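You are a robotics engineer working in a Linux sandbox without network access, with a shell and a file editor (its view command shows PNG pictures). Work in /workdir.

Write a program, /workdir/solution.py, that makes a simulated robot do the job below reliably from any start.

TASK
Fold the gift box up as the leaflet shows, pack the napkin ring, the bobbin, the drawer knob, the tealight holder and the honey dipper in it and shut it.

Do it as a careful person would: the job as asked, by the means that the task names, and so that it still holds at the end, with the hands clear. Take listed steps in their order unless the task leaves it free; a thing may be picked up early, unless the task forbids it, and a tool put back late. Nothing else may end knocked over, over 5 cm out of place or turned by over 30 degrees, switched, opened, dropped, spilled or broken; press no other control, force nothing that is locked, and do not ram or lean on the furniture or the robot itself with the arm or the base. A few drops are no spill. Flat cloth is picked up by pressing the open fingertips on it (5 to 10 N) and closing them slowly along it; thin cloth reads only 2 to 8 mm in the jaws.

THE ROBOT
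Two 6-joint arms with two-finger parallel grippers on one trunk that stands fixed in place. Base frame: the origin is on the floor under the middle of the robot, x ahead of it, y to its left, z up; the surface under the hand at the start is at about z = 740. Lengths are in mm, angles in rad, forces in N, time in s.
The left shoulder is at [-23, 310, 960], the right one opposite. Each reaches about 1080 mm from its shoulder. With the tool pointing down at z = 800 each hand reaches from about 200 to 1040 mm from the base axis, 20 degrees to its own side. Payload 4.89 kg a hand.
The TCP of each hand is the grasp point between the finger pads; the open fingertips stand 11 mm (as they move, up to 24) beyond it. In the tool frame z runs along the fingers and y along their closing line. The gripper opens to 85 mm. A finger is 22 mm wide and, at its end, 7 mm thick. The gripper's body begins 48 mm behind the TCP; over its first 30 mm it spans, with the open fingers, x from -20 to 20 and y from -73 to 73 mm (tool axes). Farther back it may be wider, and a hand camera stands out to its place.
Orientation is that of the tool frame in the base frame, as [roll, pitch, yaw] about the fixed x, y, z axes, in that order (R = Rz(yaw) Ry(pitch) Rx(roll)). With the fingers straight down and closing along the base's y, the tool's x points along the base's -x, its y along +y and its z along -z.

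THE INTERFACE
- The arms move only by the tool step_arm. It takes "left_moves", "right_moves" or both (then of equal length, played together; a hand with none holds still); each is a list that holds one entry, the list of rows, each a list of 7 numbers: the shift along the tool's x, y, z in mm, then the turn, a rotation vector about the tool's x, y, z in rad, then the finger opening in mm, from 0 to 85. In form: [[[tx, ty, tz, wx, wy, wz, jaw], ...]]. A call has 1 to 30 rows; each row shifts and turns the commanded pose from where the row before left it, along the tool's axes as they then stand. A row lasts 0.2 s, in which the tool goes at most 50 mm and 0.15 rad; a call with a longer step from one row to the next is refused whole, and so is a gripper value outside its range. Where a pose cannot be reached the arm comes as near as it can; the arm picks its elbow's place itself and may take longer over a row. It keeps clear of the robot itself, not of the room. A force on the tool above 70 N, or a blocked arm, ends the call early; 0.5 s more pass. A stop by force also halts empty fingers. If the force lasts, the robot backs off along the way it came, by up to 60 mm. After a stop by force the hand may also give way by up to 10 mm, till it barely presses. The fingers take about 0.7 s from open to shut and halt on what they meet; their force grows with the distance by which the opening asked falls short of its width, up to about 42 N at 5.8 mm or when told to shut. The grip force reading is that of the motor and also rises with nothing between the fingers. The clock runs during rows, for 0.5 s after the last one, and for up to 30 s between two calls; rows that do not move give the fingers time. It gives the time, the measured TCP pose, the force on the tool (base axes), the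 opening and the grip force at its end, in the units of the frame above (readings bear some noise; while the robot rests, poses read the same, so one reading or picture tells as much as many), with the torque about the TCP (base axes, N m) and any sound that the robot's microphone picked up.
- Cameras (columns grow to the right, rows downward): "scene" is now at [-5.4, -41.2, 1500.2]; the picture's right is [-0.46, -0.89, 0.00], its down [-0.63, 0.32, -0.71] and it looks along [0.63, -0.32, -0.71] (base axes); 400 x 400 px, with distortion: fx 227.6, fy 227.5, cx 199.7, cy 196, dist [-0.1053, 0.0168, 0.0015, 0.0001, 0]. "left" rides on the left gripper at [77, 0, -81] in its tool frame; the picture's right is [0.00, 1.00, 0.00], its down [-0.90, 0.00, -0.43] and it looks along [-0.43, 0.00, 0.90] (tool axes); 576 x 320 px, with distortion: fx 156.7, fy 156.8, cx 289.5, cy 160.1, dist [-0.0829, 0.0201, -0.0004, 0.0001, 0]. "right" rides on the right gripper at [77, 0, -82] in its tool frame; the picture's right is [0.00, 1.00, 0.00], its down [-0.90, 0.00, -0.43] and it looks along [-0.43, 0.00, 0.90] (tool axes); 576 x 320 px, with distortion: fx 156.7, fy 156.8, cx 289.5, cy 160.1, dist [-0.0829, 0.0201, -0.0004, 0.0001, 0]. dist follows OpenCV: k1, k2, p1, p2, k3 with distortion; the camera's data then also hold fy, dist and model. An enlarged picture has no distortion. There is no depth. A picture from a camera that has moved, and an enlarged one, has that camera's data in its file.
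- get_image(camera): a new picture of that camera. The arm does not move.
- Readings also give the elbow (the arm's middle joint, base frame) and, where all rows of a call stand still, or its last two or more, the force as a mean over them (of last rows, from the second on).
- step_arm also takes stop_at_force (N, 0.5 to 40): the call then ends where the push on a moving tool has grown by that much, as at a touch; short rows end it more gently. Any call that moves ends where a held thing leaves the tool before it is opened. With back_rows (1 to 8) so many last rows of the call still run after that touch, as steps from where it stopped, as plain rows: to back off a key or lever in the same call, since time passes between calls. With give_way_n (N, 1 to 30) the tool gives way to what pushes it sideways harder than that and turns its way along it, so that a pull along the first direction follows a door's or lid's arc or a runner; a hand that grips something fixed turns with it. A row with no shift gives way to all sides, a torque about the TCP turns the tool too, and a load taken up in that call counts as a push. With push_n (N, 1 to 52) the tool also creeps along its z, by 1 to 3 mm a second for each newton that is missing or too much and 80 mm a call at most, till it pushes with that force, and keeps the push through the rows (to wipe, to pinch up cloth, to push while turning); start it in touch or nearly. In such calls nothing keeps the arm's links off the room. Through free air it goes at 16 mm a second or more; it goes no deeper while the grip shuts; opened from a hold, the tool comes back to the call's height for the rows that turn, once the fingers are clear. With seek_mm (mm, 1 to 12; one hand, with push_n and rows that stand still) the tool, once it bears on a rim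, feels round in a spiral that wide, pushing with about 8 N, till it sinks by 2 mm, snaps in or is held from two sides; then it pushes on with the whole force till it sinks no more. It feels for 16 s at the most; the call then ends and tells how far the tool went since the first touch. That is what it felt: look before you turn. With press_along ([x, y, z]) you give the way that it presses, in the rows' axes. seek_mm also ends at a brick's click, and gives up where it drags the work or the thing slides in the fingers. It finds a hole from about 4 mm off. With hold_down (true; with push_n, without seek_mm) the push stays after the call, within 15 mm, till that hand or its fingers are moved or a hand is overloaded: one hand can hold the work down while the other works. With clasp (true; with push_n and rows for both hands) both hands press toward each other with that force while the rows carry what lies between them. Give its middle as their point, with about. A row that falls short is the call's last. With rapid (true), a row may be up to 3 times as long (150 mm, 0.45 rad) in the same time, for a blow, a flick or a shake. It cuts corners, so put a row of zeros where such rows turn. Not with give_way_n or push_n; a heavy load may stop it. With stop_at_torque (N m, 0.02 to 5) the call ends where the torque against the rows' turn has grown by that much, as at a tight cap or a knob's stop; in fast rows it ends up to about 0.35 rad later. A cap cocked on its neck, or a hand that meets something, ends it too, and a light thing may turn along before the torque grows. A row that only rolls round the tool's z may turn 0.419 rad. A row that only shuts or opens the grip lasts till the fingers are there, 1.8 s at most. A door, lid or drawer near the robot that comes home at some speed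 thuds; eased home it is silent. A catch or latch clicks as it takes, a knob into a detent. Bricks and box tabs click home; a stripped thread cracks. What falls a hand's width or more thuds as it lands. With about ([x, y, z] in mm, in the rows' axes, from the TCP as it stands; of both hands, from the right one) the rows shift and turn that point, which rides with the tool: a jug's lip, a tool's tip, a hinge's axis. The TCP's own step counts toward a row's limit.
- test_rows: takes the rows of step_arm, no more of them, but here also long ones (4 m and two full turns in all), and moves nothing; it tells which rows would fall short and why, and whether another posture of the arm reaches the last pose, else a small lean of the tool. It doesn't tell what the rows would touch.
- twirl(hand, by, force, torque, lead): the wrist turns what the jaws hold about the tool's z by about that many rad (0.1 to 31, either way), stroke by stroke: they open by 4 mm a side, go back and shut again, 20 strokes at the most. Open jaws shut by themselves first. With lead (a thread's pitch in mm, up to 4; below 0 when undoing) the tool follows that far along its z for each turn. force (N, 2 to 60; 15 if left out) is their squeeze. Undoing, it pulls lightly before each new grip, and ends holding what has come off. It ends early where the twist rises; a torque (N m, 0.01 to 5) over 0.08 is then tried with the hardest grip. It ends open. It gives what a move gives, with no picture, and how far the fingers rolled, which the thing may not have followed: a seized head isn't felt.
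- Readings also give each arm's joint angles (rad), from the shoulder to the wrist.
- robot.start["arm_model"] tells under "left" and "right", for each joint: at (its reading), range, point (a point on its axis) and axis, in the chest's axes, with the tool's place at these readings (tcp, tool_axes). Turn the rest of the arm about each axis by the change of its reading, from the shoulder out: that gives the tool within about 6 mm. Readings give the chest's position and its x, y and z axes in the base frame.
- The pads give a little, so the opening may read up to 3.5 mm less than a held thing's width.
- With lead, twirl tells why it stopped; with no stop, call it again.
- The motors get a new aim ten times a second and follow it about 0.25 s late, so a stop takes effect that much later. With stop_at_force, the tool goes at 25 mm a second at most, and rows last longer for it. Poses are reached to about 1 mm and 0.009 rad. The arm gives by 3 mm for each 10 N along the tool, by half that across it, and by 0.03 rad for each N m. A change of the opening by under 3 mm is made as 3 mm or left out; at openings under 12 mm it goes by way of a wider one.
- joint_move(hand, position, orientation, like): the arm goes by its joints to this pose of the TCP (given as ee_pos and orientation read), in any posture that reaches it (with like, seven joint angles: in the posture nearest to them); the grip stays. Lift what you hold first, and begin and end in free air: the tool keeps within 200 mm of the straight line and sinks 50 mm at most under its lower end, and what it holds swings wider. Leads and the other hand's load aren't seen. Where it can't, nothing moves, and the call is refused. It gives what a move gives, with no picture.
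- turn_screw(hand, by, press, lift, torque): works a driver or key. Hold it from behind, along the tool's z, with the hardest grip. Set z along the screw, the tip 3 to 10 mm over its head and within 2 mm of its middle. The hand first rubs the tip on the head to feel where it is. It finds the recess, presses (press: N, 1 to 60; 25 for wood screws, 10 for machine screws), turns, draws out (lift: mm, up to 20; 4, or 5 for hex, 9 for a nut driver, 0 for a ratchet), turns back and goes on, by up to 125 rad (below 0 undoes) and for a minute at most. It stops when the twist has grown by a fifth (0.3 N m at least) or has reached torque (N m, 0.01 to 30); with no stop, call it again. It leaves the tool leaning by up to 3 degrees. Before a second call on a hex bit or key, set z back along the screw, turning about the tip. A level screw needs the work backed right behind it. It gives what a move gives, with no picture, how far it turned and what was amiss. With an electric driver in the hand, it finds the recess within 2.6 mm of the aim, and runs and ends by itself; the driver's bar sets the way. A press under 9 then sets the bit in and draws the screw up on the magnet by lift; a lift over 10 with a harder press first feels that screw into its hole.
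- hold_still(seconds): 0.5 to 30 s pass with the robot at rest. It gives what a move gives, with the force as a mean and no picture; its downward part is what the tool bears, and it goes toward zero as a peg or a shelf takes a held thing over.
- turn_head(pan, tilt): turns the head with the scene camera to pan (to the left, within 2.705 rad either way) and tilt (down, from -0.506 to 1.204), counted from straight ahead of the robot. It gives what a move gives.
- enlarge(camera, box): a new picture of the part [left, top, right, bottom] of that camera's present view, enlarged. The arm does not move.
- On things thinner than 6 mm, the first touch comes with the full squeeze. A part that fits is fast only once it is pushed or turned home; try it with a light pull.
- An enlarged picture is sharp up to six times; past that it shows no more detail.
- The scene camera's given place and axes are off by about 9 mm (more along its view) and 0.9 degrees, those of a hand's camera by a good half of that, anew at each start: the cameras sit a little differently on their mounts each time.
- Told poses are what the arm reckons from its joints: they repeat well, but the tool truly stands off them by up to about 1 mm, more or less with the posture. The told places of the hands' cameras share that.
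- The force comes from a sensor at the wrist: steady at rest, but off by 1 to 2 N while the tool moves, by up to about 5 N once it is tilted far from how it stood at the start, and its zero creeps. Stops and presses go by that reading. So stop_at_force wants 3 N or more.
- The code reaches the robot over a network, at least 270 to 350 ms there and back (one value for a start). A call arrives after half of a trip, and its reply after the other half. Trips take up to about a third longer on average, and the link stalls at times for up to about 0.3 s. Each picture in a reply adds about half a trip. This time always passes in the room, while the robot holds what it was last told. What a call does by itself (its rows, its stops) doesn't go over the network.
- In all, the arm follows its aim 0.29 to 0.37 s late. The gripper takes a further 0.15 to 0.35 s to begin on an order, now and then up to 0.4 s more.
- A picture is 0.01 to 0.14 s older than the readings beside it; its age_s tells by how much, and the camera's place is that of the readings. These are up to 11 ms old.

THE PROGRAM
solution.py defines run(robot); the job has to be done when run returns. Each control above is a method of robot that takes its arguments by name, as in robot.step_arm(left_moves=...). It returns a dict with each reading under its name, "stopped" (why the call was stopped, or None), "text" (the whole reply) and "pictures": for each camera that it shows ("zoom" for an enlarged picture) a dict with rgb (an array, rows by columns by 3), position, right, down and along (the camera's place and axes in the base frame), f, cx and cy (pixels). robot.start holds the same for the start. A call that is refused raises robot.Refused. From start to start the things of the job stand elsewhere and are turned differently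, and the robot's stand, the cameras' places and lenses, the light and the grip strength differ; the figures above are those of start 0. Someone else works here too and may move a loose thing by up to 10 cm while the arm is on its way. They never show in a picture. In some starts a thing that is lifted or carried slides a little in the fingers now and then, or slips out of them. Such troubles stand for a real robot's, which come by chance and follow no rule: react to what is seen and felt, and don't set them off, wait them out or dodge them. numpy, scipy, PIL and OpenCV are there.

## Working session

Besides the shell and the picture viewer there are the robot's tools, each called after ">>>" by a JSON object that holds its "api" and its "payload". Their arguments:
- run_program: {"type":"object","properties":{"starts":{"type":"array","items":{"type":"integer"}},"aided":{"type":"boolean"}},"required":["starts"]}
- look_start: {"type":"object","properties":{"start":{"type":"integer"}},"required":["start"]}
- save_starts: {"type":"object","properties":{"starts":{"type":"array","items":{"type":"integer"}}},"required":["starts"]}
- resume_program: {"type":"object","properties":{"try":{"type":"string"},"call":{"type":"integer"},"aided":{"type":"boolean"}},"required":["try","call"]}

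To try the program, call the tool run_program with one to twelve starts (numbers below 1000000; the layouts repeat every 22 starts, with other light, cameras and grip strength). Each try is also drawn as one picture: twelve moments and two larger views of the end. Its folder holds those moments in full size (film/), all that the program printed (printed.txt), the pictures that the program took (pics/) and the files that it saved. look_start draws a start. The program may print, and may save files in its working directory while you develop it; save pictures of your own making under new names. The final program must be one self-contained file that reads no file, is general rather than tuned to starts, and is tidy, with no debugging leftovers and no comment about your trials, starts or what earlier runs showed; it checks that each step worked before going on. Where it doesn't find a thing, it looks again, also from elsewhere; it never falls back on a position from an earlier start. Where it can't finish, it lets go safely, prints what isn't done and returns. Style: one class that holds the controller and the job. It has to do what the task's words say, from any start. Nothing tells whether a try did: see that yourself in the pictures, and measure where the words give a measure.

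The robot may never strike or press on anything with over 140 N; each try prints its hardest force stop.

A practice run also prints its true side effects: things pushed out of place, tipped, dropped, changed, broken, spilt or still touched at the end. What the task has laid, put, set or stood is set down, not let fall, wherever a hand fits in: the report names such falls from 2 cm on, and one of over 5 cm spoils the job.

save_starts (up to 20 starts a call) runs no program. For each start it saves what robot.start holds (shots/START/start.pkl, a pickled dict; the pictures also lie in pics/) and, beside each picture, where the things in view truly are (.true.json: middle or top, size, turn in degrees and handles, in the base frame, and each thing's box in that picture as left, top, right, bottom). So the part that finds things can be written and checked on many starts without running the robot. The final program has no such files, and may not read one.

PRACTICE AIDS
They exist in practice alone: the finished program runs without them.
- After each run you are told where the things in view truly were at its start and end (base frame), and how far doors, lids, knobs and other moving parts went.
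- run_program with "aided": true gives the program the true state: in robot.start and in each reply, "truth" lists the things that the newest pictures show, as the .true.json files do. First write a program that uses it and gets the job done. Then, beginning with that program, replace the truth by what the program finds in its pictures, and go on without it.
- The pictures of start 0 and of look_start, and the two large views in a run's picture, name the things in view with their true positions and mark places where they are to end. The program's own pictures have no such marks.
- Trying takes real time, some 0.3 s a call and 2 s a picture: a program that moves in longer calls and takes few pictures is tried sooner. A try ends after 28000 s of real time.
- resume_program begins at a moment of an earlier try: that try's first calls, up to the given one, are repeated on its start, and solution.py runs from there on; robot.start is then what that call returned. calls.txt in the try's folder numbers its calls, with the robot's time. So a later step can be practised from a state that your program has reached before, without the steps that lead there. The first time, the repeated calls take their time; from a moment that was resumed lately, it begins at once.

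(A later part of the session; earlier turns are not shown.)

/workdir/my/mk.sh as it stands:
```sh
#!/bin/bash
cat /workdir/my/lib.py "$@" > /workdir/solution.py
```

View /workdir/my/a.png

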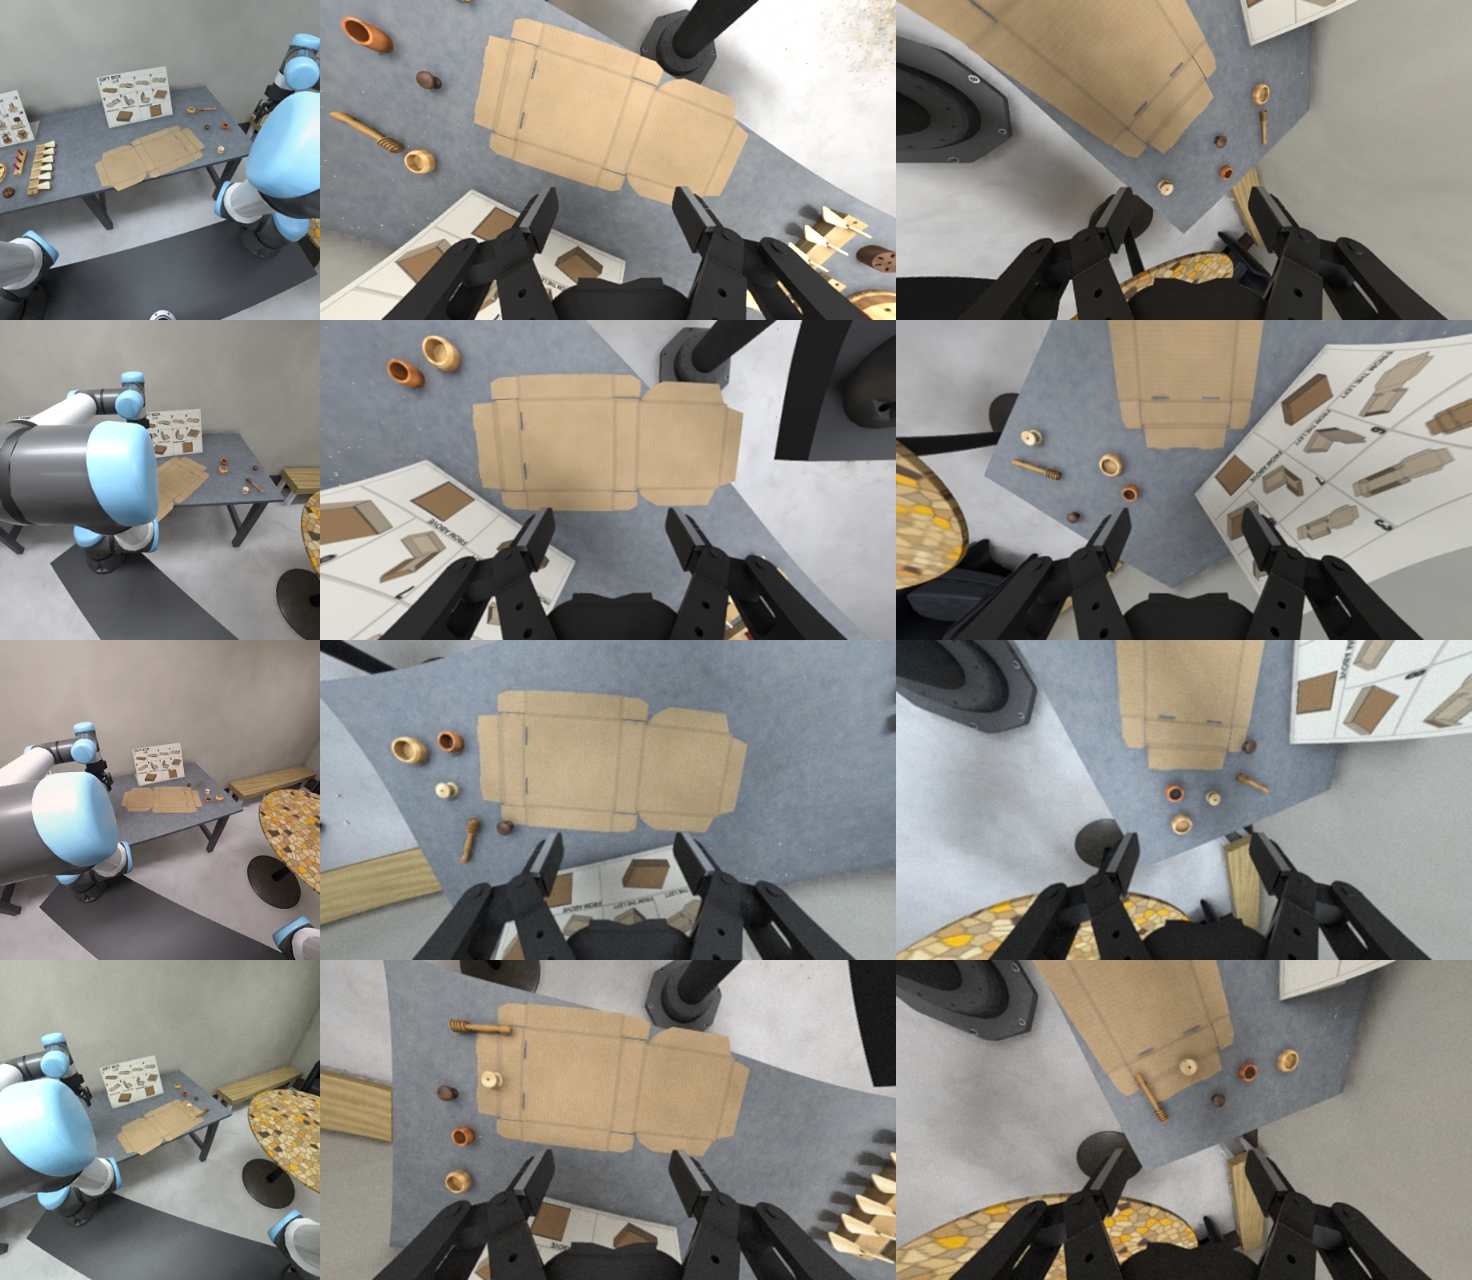

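```bash
cd /workdir; ls; ls src my; wc -l src/*.py; cat src/mk.sh; cat src/a_head.py
```

```text
__pycache__
log.txt
my
pics
runs
shots
solution.py
src
start0
my:
S.pkl
a.png
b.png
coll.py
e1.py
e10.py
e11.py
e12.py
e13.py
e14.py
e2.py
e3.py
e4.py
e5.py
e6.py
e7.py
e8.py
e9.py
fitc.py
geom.py
hand0.png
hand1.png
hand2.png
hand3.png
j.py
lib.py
log.txt
map0.png
map1.png
maps.py
mk.sh
mont.py
scene0.png
scene1.png
sh.sh
sheet.py
show.sh
t.py
z.py

src:
a_head.py
b_motion.py
c_fold.py
dev.py
mk.sh
mock.py
t1.py
t2.py
x1.py
x10.py
x11.py
x12.py
x13.py
x14.py
x15.py
x16.py
x17.py
x18.py
x19.py
x2.py
x20.py
x21.py
x22.py
x23.py
x24.py
x3.py
x4.py
x5.py
x6.py
x7.py
x8.py
x9.py
  190 src/a_head.py
  288 src/b_motion.py
  204 src/c_fold.py
   58 src/dev.py
   28 src/mock.py
    6 src/t1.py
    8 src/t2.py
   24 src/x1.py
   10 src/x10.py
    8 src/x11.py
   16 src/x12.py
   31 src/x13.py
   41 src/x14.py
   19 src/x15.py
   12 src/x16.py
   14 src/x17.py
   13 src/x18.py
   35 src/x19.py
   34 src/x2.py
   19 src/x20.py
   35 src/x21.py
   31 src/x22.py
   25 src/x23.py
   22 src/x24.py
   26 src/x3.py
   37 src/x4.py
   49 src/x5.py
   54 src/x6.py
   11 src/x7.py
    9 src/x8.py
   19 src/x9.py
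 1376 total
#!/bin/bash
cd /workdir/src; cat a_head.py b_motion.py $(ls c_*.py d_*.py e_*.py 2>/dev/null) dev.py "$@" > /workdir/solution.py; python3 -m py_compile /workdir/solution.py
"""Folds a mailer box from its flat blank, packs five wooden things in it and shuts it.

Lengths are in mm. The box's frame has its origin under the middle of the base, x toward the right
side (away from the robot), y toward the lid and z up. A pose is (TCP, tool axes, opening).
"""
import functools
import itertools
import re

import cv2
import numpy as np
from scipy.optimize import least_squares
from scipy.spatial.transform import Rotation

HANDS = ("left", "right")
OTHER = {"left": "right", "right": "left"}
SIDE = {"left": -1, "right": 1}
X, Y, UP = np.eye(3)
JOINT_LOW = np.array([-2.967, -1.658, 0.035, -1.152, 0.3, -3.054])
JOINT_HIGH = np.array([2.967, 1.955, 2.862, 4.765, 2.85, 3.054])
TIP = 23.8      # from the TCP to the end of the shut fingers
CARD = 3.0


def mirrored(outline):
    return [(-x, y) for x, y in outline]


def symmetric(half):
    return half + mirrored(half)[::-1]


# The blank: for each panel its parent, a point of its crease, the way it lies from there, and its outline.
FRONT_EAR = [(99.5, -98), (99.5, -156.5), (133, -156.5), (145, -140), (145, -98)]
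BACK_EAR = [(99.5, 98), (99.5, 152), (133, 152), (145, 136), (145, 98)]
WALL = [(96.5, -98), (145, -98), (145, 98), (96.5, 98)]
WING = [(92, 156), (108, 163), (122, 178), (130, 200), (130, 325), (92, 340)]
PANELS = {
    "base": (None, (0, 0), (0, 1), symmetric([(96.5, -101.7), (96.5, 101.7)])),
    "right side": ("base", (96.5, 0), (1, 0), WALL),
    "left side": ("base", (-96.5, 0), (-1, 0), mirrored(WALL)),
    "right front ear": ("right side", (120, -98), (0, -1), FRONT_EAR),
    "left front ear": ("left side", (-120, -98), (0, -1), mirrored(FRONT_EAR)),
    "right back ear": ("right side", (120, 98), (0, 1), BACK_EAR),
    "left back ear": ("left side", (-120, 98), (0, 1), mirrored(BACK_EAR)),
    "front wall": ("base", (0, -101.7), (0, -1), symmetric([(96.5, -101.7), (96.5, -149.5)])),
    "wall top": ("front wall", (0, -149.5), (0, -1), symmetric([(93, -149.5), (93, -156.2)])),
    "inner wall": ("wall top", (0, -156.2), (0, -1), symmetric([(93, -156.2), (93, -203)])),
    "back wall": ("base", (0, 101.7), (0, 1), symmetric([(96.5, 101.7), (96.5, 149.6)])),
    "lid": ("back wall", (0, 149.6), (0, 1), symmetric([(92, 149.6), (92, 342.6)])),
    "right lid wing": ("lid", (92, 250), (1, 0), WING),
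    "left lid wing": ("lid", (-92, 250), (-1, 0), mirrored(WING)),
    "lid flap": ("lid", (0, 342.6), (0, 1), symmetric([(90, 342.6), (78, 382)])),
}


class Trouble(Exception):
    """A step could not be done."""


def unit(v):
    v = np.asarray(v, float)
    return v / np.linalg.norm(v, axis=-1, keepdims=True)


def sin(degrees):
    return np.sin(np.radians(degrees))


def cos(degrees):
    return np.cos(np.radians(degrees))


def turn(axis, degrees):
    return Rotation.from_rotvec(np.asarray(axis, float) * np.radians(degrees)).as_matrix()


def tool_axes(z, x=None, y=None):
    """Tool axes with the fingers along z, and x or y as near as can be to the one given."""
    z = unit(z)
    x = unit(np.cross(y, z)) if x is None else unit(x - z * (x @ z))
    return np.column_stack([x, np.cross(z, x), z])


def leaning(toward, tilt, spin=0):
    """Tool axes for a hand that leans toward a level direction; at spin 0 its camera is on top."""
    return tool_axes(-cos(tilt) * UP - sin(tilt) * toward, x=sin(tilt) * UP - cos(tilt) * toward) @ turn(UP, spin)


def tip_length(jaw):
    return np.interp(jaw, [0, 20, 40, 60, 72, 85], [TIP, 24.1, 22.7, 18.9, 15.5, 10.8])


def touching(point, axes, way=-UP):
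    """The pose in which the shut fingers' foremost edge, seen along way, is at the point."""
    corner = axes @ (np.clip(5 * way @ axes, -1, 1) * [11, 7, 0] + [0, 0, TIP])
    return point - corner, axes, 0


def raised(pose, height):
    return (pose[0] + height * UP, *pose[1:])


def panel_frames(folds):
    """For each panel the turn and shift that take it from the flat blank to its place in the box's frame."""
    frames = {None: (np.eye(3), np.zeros(3))}
    for name, (parent, crease, way, _) in PANELS.items():
        rotation, shift = frames[parent]
        own = turn([way[1], -way[0], 0], folds.get(name, 0))
        crease = np.array([*crease, CARD / 2])
        frames[name] = rotation @ own, shift + rotation @ (crease - own @ crease)
    return frames


def outline_of(name, frames, level=CARD / 2):
    rotation, shift = frames[name]
    return np.array([(x, y, level) for x, y in PANELS[name][3]]) @ rotation.T + shift


def shoulder(hand):
    return np.array([60.0, -420.0 * SIDE[hand], 960.0])


def joints_for(hand, poses):
    """Joint angles with the elbow up for each pose; NaN where it is out of reach."""
    side = SIDE[hand]
    place, axes = np.array([p[0] for p in poses]), np.array([p[1] for p in poses])
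    along = axes[:, :, 2]
    wrist = place - 242 * along - shoulder(hand)
    with np.errstate(invalid="ignore"):
        pan = np.arctan2(wrist[:, 1], wrist[:, 0]) - np.arcsin(134 * side / np.hypot(wrist[:, 0], wrist[:, 1]))
        out = np.outer(np.cos(pan), X) + np.outer(np.sin(pan), Y)
        across = np.cross(UP, out)
        link = unit(np.cross(along, across))
        far, high = ((wrist - 100 * link) * out).sum(1), (wrist - 100 * link)[:, 2]
        elbow = np.arccos((far ** 2 + high ** 2 - 425 ** 2 - 392 ** 2) / (2 * 425 * 392))
    lift = np.arctan2(far, high) - np.arctan2(392 * np.sin(elbow), 425 + 392 * np.cos(elbow))
    pitch = (lift + elbow + np.arctan2(link[:, 2], (link * out).sum(1)) + 1.3) % (2 * np.pi) - 1.3
    yaw = np.arccos(np.clip(side * (along * across).sum(1), -1, 1))
    roll = side * np.arctan2((link * axes[:, :, 1]).sum(1), -(link * axes[:, :, 0]).sum(1))
    return np.column_stack([side * pan, lift, elbow, pitch, yaw, roll])


RADII = np.array([60, 50, 55, 38, 40, 40, 40, 40, 27, 24, 19, 16, 16, 11, 11], float)
GRIPPER, FINGERS = 7, 13    # where these parts begin among an arm's capsules


def arm_shape(hand, q, jaw=0):
    """TCP, tool axes and the ends of the capsules that enclose the arm, for each row of joint angles."""
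    side, q = SIDE[hand], np.atleast_2d(q)[:, :, None]
    out = np.cos(side * q[:, 0]) * X + np.sin(side * q[:, 0]) * Y
    across = side * np.cross(UP, out)
    upper, fore = (np.sin(a) * out + np.cos(a) * UP for a in (q[:, 1], q[:, 1] + q[:, 2]))
    pitch = q[:, 3] - q[:, 1] - q[:, 2]
    link = np.cos(pitch) * out + np.sin(pitch) * UP
    z = np.cos(q[:, 4]) * across + np.sin(q[:, 4]) * (np.sin(pitch) * out - np.cos(pitch) * UP)
    x = side * np.cross(link, z) * np.sin(q[:, 5]) - link * np.cos(q[:, 5])
    y = np.cross(z, x)
    root = shoulder(hand) + 138 * across
    elbow = root - 131 * across + 425 * upper
    first = elbow + 392 * fore
    second = first + 127 * across
    wrist = second + 100 * link
    tcp = wrist + 242 * z
    half, tip = np.reshape(jaw, (-1, 1)) / 2, np.reshape(tip_length(jaw), (-1, 1))

    def at(a, b, c):
        return tcp + a * x + b * y + c * z
    ends = [(root - 100 * across, root + 20 * across), (root, root + 400 * upper),
            (elbow + 20 * across, elbow + 140 * across), (elbow, first), (first - 20 * across, second),
            (second - 10 * link, wrist + 10 * link), (wrist - 20 * z, wrist + 100 * z),
            (at(0, 0, -142), at(0, 0, -88)), (at(45, 0, -108), at(81, 0, -99)),
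            (at(-38, -12, -106), at(-38, 12, -106)), (at(0, -47, -66), at(0, 47, -66))]
    ends += [(at(0, k * (half + 14), tip - 47), at(0, k * (48 + half / 4), -62)) for k in (-1, 1)]
    ends += [(at(0, k * (half + 1), tip - 10), at(0, k * (half + 6), tip - 40)) for k in (-1, 1)]
    return tcp, np.stack([x, y, z], -1), np.array(ends).transpose(2, 0, 1, 3)


def gaps(ends, radii, others, other_radii):
    """Least gap between two sets of capsules, (..., n, 2, 3) and (..., m, 2, 3)."""
    a, b = ends[..., :, None, :, :], others[..., None, :, :, :]
    u, v, w = a[..., 1, :] - a[..., 0, :], b[..., 1, :] - b[..., 0, :], a[..., 0, :] - b[..., 0, :]
    uu, vv, uv, uw, vw = (np.einsum("...i,...i", p, q) for p, q in ((u, u), (v, v), (u, v), (u, w), (v, w)))
    s = np.clip((uv * vw - uw * vv) / (uu * vv - uv * uv + 1e-3), 0, 1)
    t = np.clip((uv * s + vw) / (vv + 1e-6), 0, 1)
    s = np.clip((uv * t - uw) / (uu + 1e-6), 0, 1)
    apart = np.linalg.norm(w + u * s[..., None] - v * t[..., None], axis=-1)
    return (apart - radii[:, None] - other_radii).min((-1, -2))
```

```bash
cd /workdir; cat src/b_motion.py
```

```text
class GiftBoxJob:
    """The controller of both arms, what it knows of the table, and the job."""

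    def __init__(self, robot):
        self.robot = robot
        self.reading = robot.start
        self.aim = {hand: self.pose(hand) for hand in HANDS}
        self.holder = None
        self.table = 740.0
        self.origin, self.axes = np.zeros(3), np.eye(3)
        self.folds = dict.fromkeys(PANELS, 0.0)
        self.edge = None
        self.things = []

    # ----- readings and moves -----

    def pose(self, hand):
        axes = Rotation.from_euler("xyz", self.reading[hand + "_orientation"]).as_matrix()
        return np.array(self.reading[hand + "_ee_pos"]), axes, float(np.clip(self.reading[hand + "_opening"], 0, 85))

    def force(self, hand):
        return np.array(self.reading[hand + "_wrist_force"])

    def resync(self, hand):
        self.aim[hand] = (*self.pose(hand)[:2], self.aim[hand][2])

    def call(self, control, **arguments):
        reply = getattr(self.robot, control)(**arguments)
        if "left_ee_pos" in reply:
            self.reading = reply
        return reply

    def at(self, x, y, z):
        return self.origin + self.axes @ [x, y, z]

    def play(self, paths, **options):
        """Sends one row for each pose of each hand's path; returns why the robot stopped, if it did."""
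        length = max(map(len, paths.values()))
        paths = {hand: path + path[-1:] * (length - len(path)) for hand, path in paths.items()}
        if self.holder in paths:
            self.holder = None
        first = 0
        while first < length:
            moves = {}
            for hand, path in paths.items():
                rows = []
                for pose in path[first:first + 30]:
                    place, axes, _ = self.aim[hand]
                    twist = Rotation.from_matrix(axes.T @ pose[1]).as_rotvec()
                    rows.append([float(v) for v in (*(pose[0] - place) @ axes, *twist, pose[2])])
                    self.aim[hand] = pose
                moves[hand + "_moves"] = [rows]
            reply = self.call("step_arm", **moves, **options)
            stop, short = reply["stopped"], re.search("out of reach|f[ae]ll short", reply["text"])
            if not stop and not short:
                first += 30
                continue
            for hand in paths:
                self.resync(hand)
            if short:
                raise Trouble("a hand could not reach its place")
            if "left the tool" not in stop or options.get("rapid"):
                return stop
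            first += int(re.search(r"row (\d+)", stop)[1]) - 1
            for hand, path in paths.items():
                lead = self.path(self.aim[hand], [path[first]], 12)[:-1]
                if lead:
                    self.play({hand: lead})
        return None

    def path(self, start, poses, step):
        """The poses with others between them, so that no row is longer than step."""
        path = []
        for pose in poses:
            twist = Rotation.from_matrix(start[1].T @ pose[1]).as_rotvec()
            rows = max(1, int(np.ceil(max(np.linalg.norm(pose[0] - start[0]) / step, np.linalg.norm(twist) / 0.14))))
            for k in np.arange(1, rows + 1) / rows:
                path.append((start[0] + k * (pose[0] - start[0]),
                             start[1] @ Rotation.from_rotvec(k * twist).as_matrix(), pose[2]))
            start = pose
        return path

    def stroke(self, hand, *legs, **options):
        """Moves a hand along legs, each the longest row and then the poses to go through."""
        path, start = [], self.aim[hand]
        for step, *poses in legs:
            path += self.path(start, poses, step)
            start = path[-1]
        return self.play({hand: path}, **options)

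    # ----- keeping clear -----

    def obstacles(self, *states):
        """Capsules along the edges of the raised panels, as they are and in further states of the folds."""
        ends = [np.zeros((2, 3))]
        for state in ({}, *states):
            frames = panel_frames({**self.folds, **state})
            for name in PANELS:
                corners = outline_of(name, frames)
                if corners[:, 2].max() > 8:
                    corners = corners @ self.axes.T + self.origin
                    ends += list(np.stack([corners, np.roll(corners, 1, 0)], 1))
                    if name == "lid":
                        ends += [corners[[0, 2]], corners[[1, 3]]]
        return np.unique(np.round(ends), axis=0)

    def room(self, q, ends, obstacles=None):
        """How far each posture stays from joint stops, the arm itself, its stand, the table and what is on it."""
        low = ends[..., 2] - RADII[:, None]
        stand = np.maximum(ends[..., 0] - RADII[:, None] - 160, low - 797)
        rooms = [400 * np.minimum(q - JOINT_LOW, JOINT_HIGH - q).min(1), 100 * q[:, 2] - 10,
                 stand[:, 3:].min((1, 2)), low[:, :FINGERS - 2].min((1, 2)) - self.table,
                 gaps(ends[:, 6:11], RADII[6:11], ends[:, [0, 1, 3]], RADII[[0, 1, 3]])]
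        if self.edge is not None:
            depth = ends @ self.edge[0] - self.edge[1]
            rooms.append((360 + 0.3 * (ends[..., 2] - self.table) - depth - RADII[:, None])[:, 3:].min((1, 2)) + self.beside_leaflet)
        if obstacles is not None:
            rooms.append(gaps(ends[:, GRIPPER:], RADII[GRIPPER:], obstacles, np.full(len(obstacles), 2.0)))
        return np.nan_to_num(np.min(rooms, 0), nan=-99)

    def course(self, hand, stops, jaw):
        """Joint angles and shapes, row by row, through joint-space stops, easing in and out of each leg."""
        rows = []
        for a, b in zip(stops, stops[1:]):
            tcp, axes, _ = arm_shape(hand, np.linspace(a, b, 9))
            twist = Rotation.from_matrix(axes[:-1].transpose(0, 2, 1) @ axes[1:]).magnitude().max()
            span = 8 * max(np.linalg.norm(np.diff(tcp, axis=0), axis=1).max() / 100, twist / 0.42)
            count = int(np.ceil(max(1.25 * span, np.sqrt(4 * span), 1)))
            speed = np.minimum(1, 5 * np.minimum(np.arange(count) + 0.5, np.arange(count)[::-1] + 0.5) / count)
            rows += list(a + np.outer(np.cumsum(speed) / speed.sum(), b - a))
        return np.array(rows)

    def is_free(self, courses, standing, jaws, obstacles):
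        """Whether the hands can follow these courses at the same time while the rest stand as given."""
        length = max(map(len, courses.values()))
        shapes, least = {}, []
        for hand in HANDS:
            q = np.vstack([standing[hand], *courses.get(hand, [])])
            q = np.column_stack([np.interp(np.arange(0, length + 0.1, 1 / 3), range(len(q)), c) for c in q.T])
            shapes[hand] = arm_shape(hand, q, jaws[hand])[2]
            if hand in courses:
                tips = shapes[hand][:, FINGERS:, 0, 2].min(1) - self.table - 45
                least.append(np.minimum(self.room(q, shapes[hand], obstacles), tips))
        least.append(gaps(shapes["left"], RADII, shapes["right"], RADII))
        return all(room.min() >= min(14, room[0] - 2, room[-1] - 2) for room in least)

    def route(self, hand, standing, goal, jaws, obstacles):
        """A free course for one hand, straight or by way of one other posture."""
        start = standing[hand]
        middle = (start + goal) / 2
        ways = [[start, goal]]
        for back, pan, blend in itertools.product((0.2, 0.45, 0.8), (0, -0.3, -0.7, 0.3), (middle, start, goal)):
            ways.append([start, np.r_[(middle + [pan, -back, 0.3 * back, -0.7 * back, 0, 0])[:5], blend[5]], goal])
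        for way in ways:
            course = self.course(hand, way, jaws[hand])
            if self.is_free({hand: course}, standing, jaws, obstacles):
                return course
        return None

    def resting(self, hand):
        """A pose high on the hand's own side, out of the other hand's way and of the head's sight."""
        return np.array([400, -560.0 * SIDE[hand], 1060]), tool_axes(-UP, y=Y), self.aim[hand][2]

    def travel(self, goals):
        """Takes hands through free air to their goal poses, together where they can."""
        if self.holder in goals:
            self.let_go()
        obstacles = self.obstacles()
        jaws = {hand: max(self.aim[hand][2], goals.get(hand, self.aim[hand])[2]) for hand in HANDS}
        start = {hand: joints_for(hand, [self.pose(hand)])[0] for hand in HANDS}
        ends = {hand: joints_for(hand, [pose])[0] for hand, pose in goals.items()}
        if any(np.isnan(q).any() for q in ends.values()):
            raise Trouble("a place is out of reach")
        stages = [{hand: self.course(hand, [start[hand], q], jaws[hand]) for hand, q in ends.items()}]
        if not self.is_free(stages[0], start, jaws, obstacles):
            orders = [[(hand, ends[hand]) for hand in order] for order in itertools.permutations(ends)]
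            for hand in HANDS:
                if hand != self.holder and OTHER[hand] in ends:
                    aside = (hand, joints_for(hand, [self.resting(hand)])[0])
                    orders.append([aside, (OTHER[hand], ends[OTHER[hand]]), (hand, ends.get(hand, aside[1]))])
            for order in orders:
                standing, stages = dict(start), []
                for hand, q in order:
                    course = self.route(hand, standing, q, jaws, obstacles)
                    if course is None:
                        break
                    stages.append({hand: course})
                    standing[hand] = q
                else:
                    break
            else:
                raise Trouble("there is no free way for the arms")
        for stage in stages:
            paths = {}
            for hand, course in stage.items():
                tcp, axes, _ = arm_shape(hand, np.vstack([course, course[-1]]))
                paths[hand] = [(*pose, goals.get(hand, self.aim[hand])[2]) for pose in zip(tcp, axes)]
            stop = self.play(paths, rapid=True)
            if stop:
                raise Trouble("a move was stopped: " + stop)
            for hand in stage:
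                if np.linalg.norm(self.pose(hand)[0] - self.aim[hand][0]) > 2:
                    self.resync(hand)

    # ----- one hand holds, the other works -----

    def hover(self, pose, height=75):
        """The pose lifted until the fingertips are that high over the table."""
        tip = pose[0][2] + tip_length(pose[2]) * pose[1][2, 2] - (11 * abs(pose[1][2, 0]) + (7 + pose[2] / 2) * abs(pose[1][2, 1]))
        return raised(pose, max(0, self.table + height - tip))

    def let_go(self):
        hand = self.holder
        if hand:
            self.resync(hand)
            self.stroke(hand, (30, raised(self.hover(self.aim[hand]), 10)))
            self.resync(hand)

    def press(self, hand, force):
        place, axes, jaw = self.aim[hand]
        self.play({hand: [self.aim[hand]] * 3}, push_n=force, hold_down=True, press_along=[float(v) for v in -UP @ axes])
        self.resync(hand)
        self.holder = hand
        if self.force(hand)[2] < 0.5 * force - 4:
            raise Trouble("the holding hand found nothing to press on")

    def holds(self, spots, headings=range(0, 360, 20), tilts=(25, 35, 45)):
        return [touching(self.at(*spot), leaning(self.axes @ [cos(heading), sin(heading), 0], tilt, spin))
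                for spot, heading, tilt, spin in itertools.product(spots, headings, tilts, (0, 35, -35, 90, -90, 180))]

    def plan(self, ways, holds, sweeps=(), hands=HANDS):
        """Chooses a way to work (a list of poses), the hand for it, and a pose in which the other holds."""
        best, obstacles = (0, None), self.obstacles(*sweeps)
        for hand in hands:
            other = OTHER[hand]
            now = {h: joints_for(h, [self.pose(h)])[0] for h in HANDS}
            works = []
            for index, way in enumerate(ways):
                q = joints_for(hand, way)
                shape = arm_shape(hand, q, [pose[2] for pose in way])[2]
                room = self.room(q, shape).min() - 100 * (np.ptp(q[:, 5]) > 2)
                if room > 0:
                    works.append((index, shape, room, np.abs(q[0] - now[hand]).max()))
            if not works:
                continue
            options = list(holds)
            if self.holder == other and min(np.linalg.norm(self.spot - self.contact(p)) for p in holds) < 12:
                options.append(self.pose(other)[:2] + (0,))
            q, q_above = joints_for(other, options), joints_for(other, [self.hover(p, 85) for p in options])
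            shape, above = arm_shape(other, q)[2], arm_shape(other, q_above)[2]
            room = np.minimum(self.room(q, shape), self.room(q_above, above))
            keep = np.flatnonzero(room > 0)
            if not len(keep):
                continue
            room = np.minimum(room[keep], self.room(q[keep], shape[keep], obstacles) + 8)
            effort = np.where(keep < len(holds), 3 + np.abs(q[keep] - now[other]).max(1), 0)
            for index, work, work_room, work_effort in works:
                apart = gaps(shape[keep, None], RADII, work[None], RADII).min(1) - 6
                apart = np.minimum(apart, gaps(above[keep], RADII, work[:1], RADII) - 6)
                least = np.minimum(np.minimum(room, apart), work_room)
                score = np.where(least > 0, np.minimum(least, 24) + 20 - effort - work_effort, 0)
                if score.max() > best[0]:
                    k = keep[score.argmax()]
                    best = (score.max(), (hand, index, options[k] if k < len(holds) else None))
                    self.note = least[score.argmax()]
        if best[1] is None:
            raise Trouble("the two hands find no room to work together")
        return best[1]

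    @staticmethod
    def contact(pose):
        """Where shut fingers in this pose touch a level face."""
        return 2 * pose[0] - touching(pose[0], pose[1])[0]

    def set_up(self, ways, spots, force, sweeps=(), **limits):
        """Puts one hand down on the box and the other at the first pose of a way; returns that hand and way."""
        hand, index, hold = self.plan(ways, self.holds(spots, **limits), sweeps)
        other, goals = OTHER[hand], {hand: ways[index][0]}
        if hold:
            goals[other] = self.hover(hold, 85)
        self.travel(goals)
        if hold:
            self.stroke(other, (40, raised(hold, 14)), (10, raised(hold, 2)))
            self.spot = self.contact(hold)
        if hold or self.force(other)[2] < force - 8:
            self.press(other, force)
        return hand, index
```

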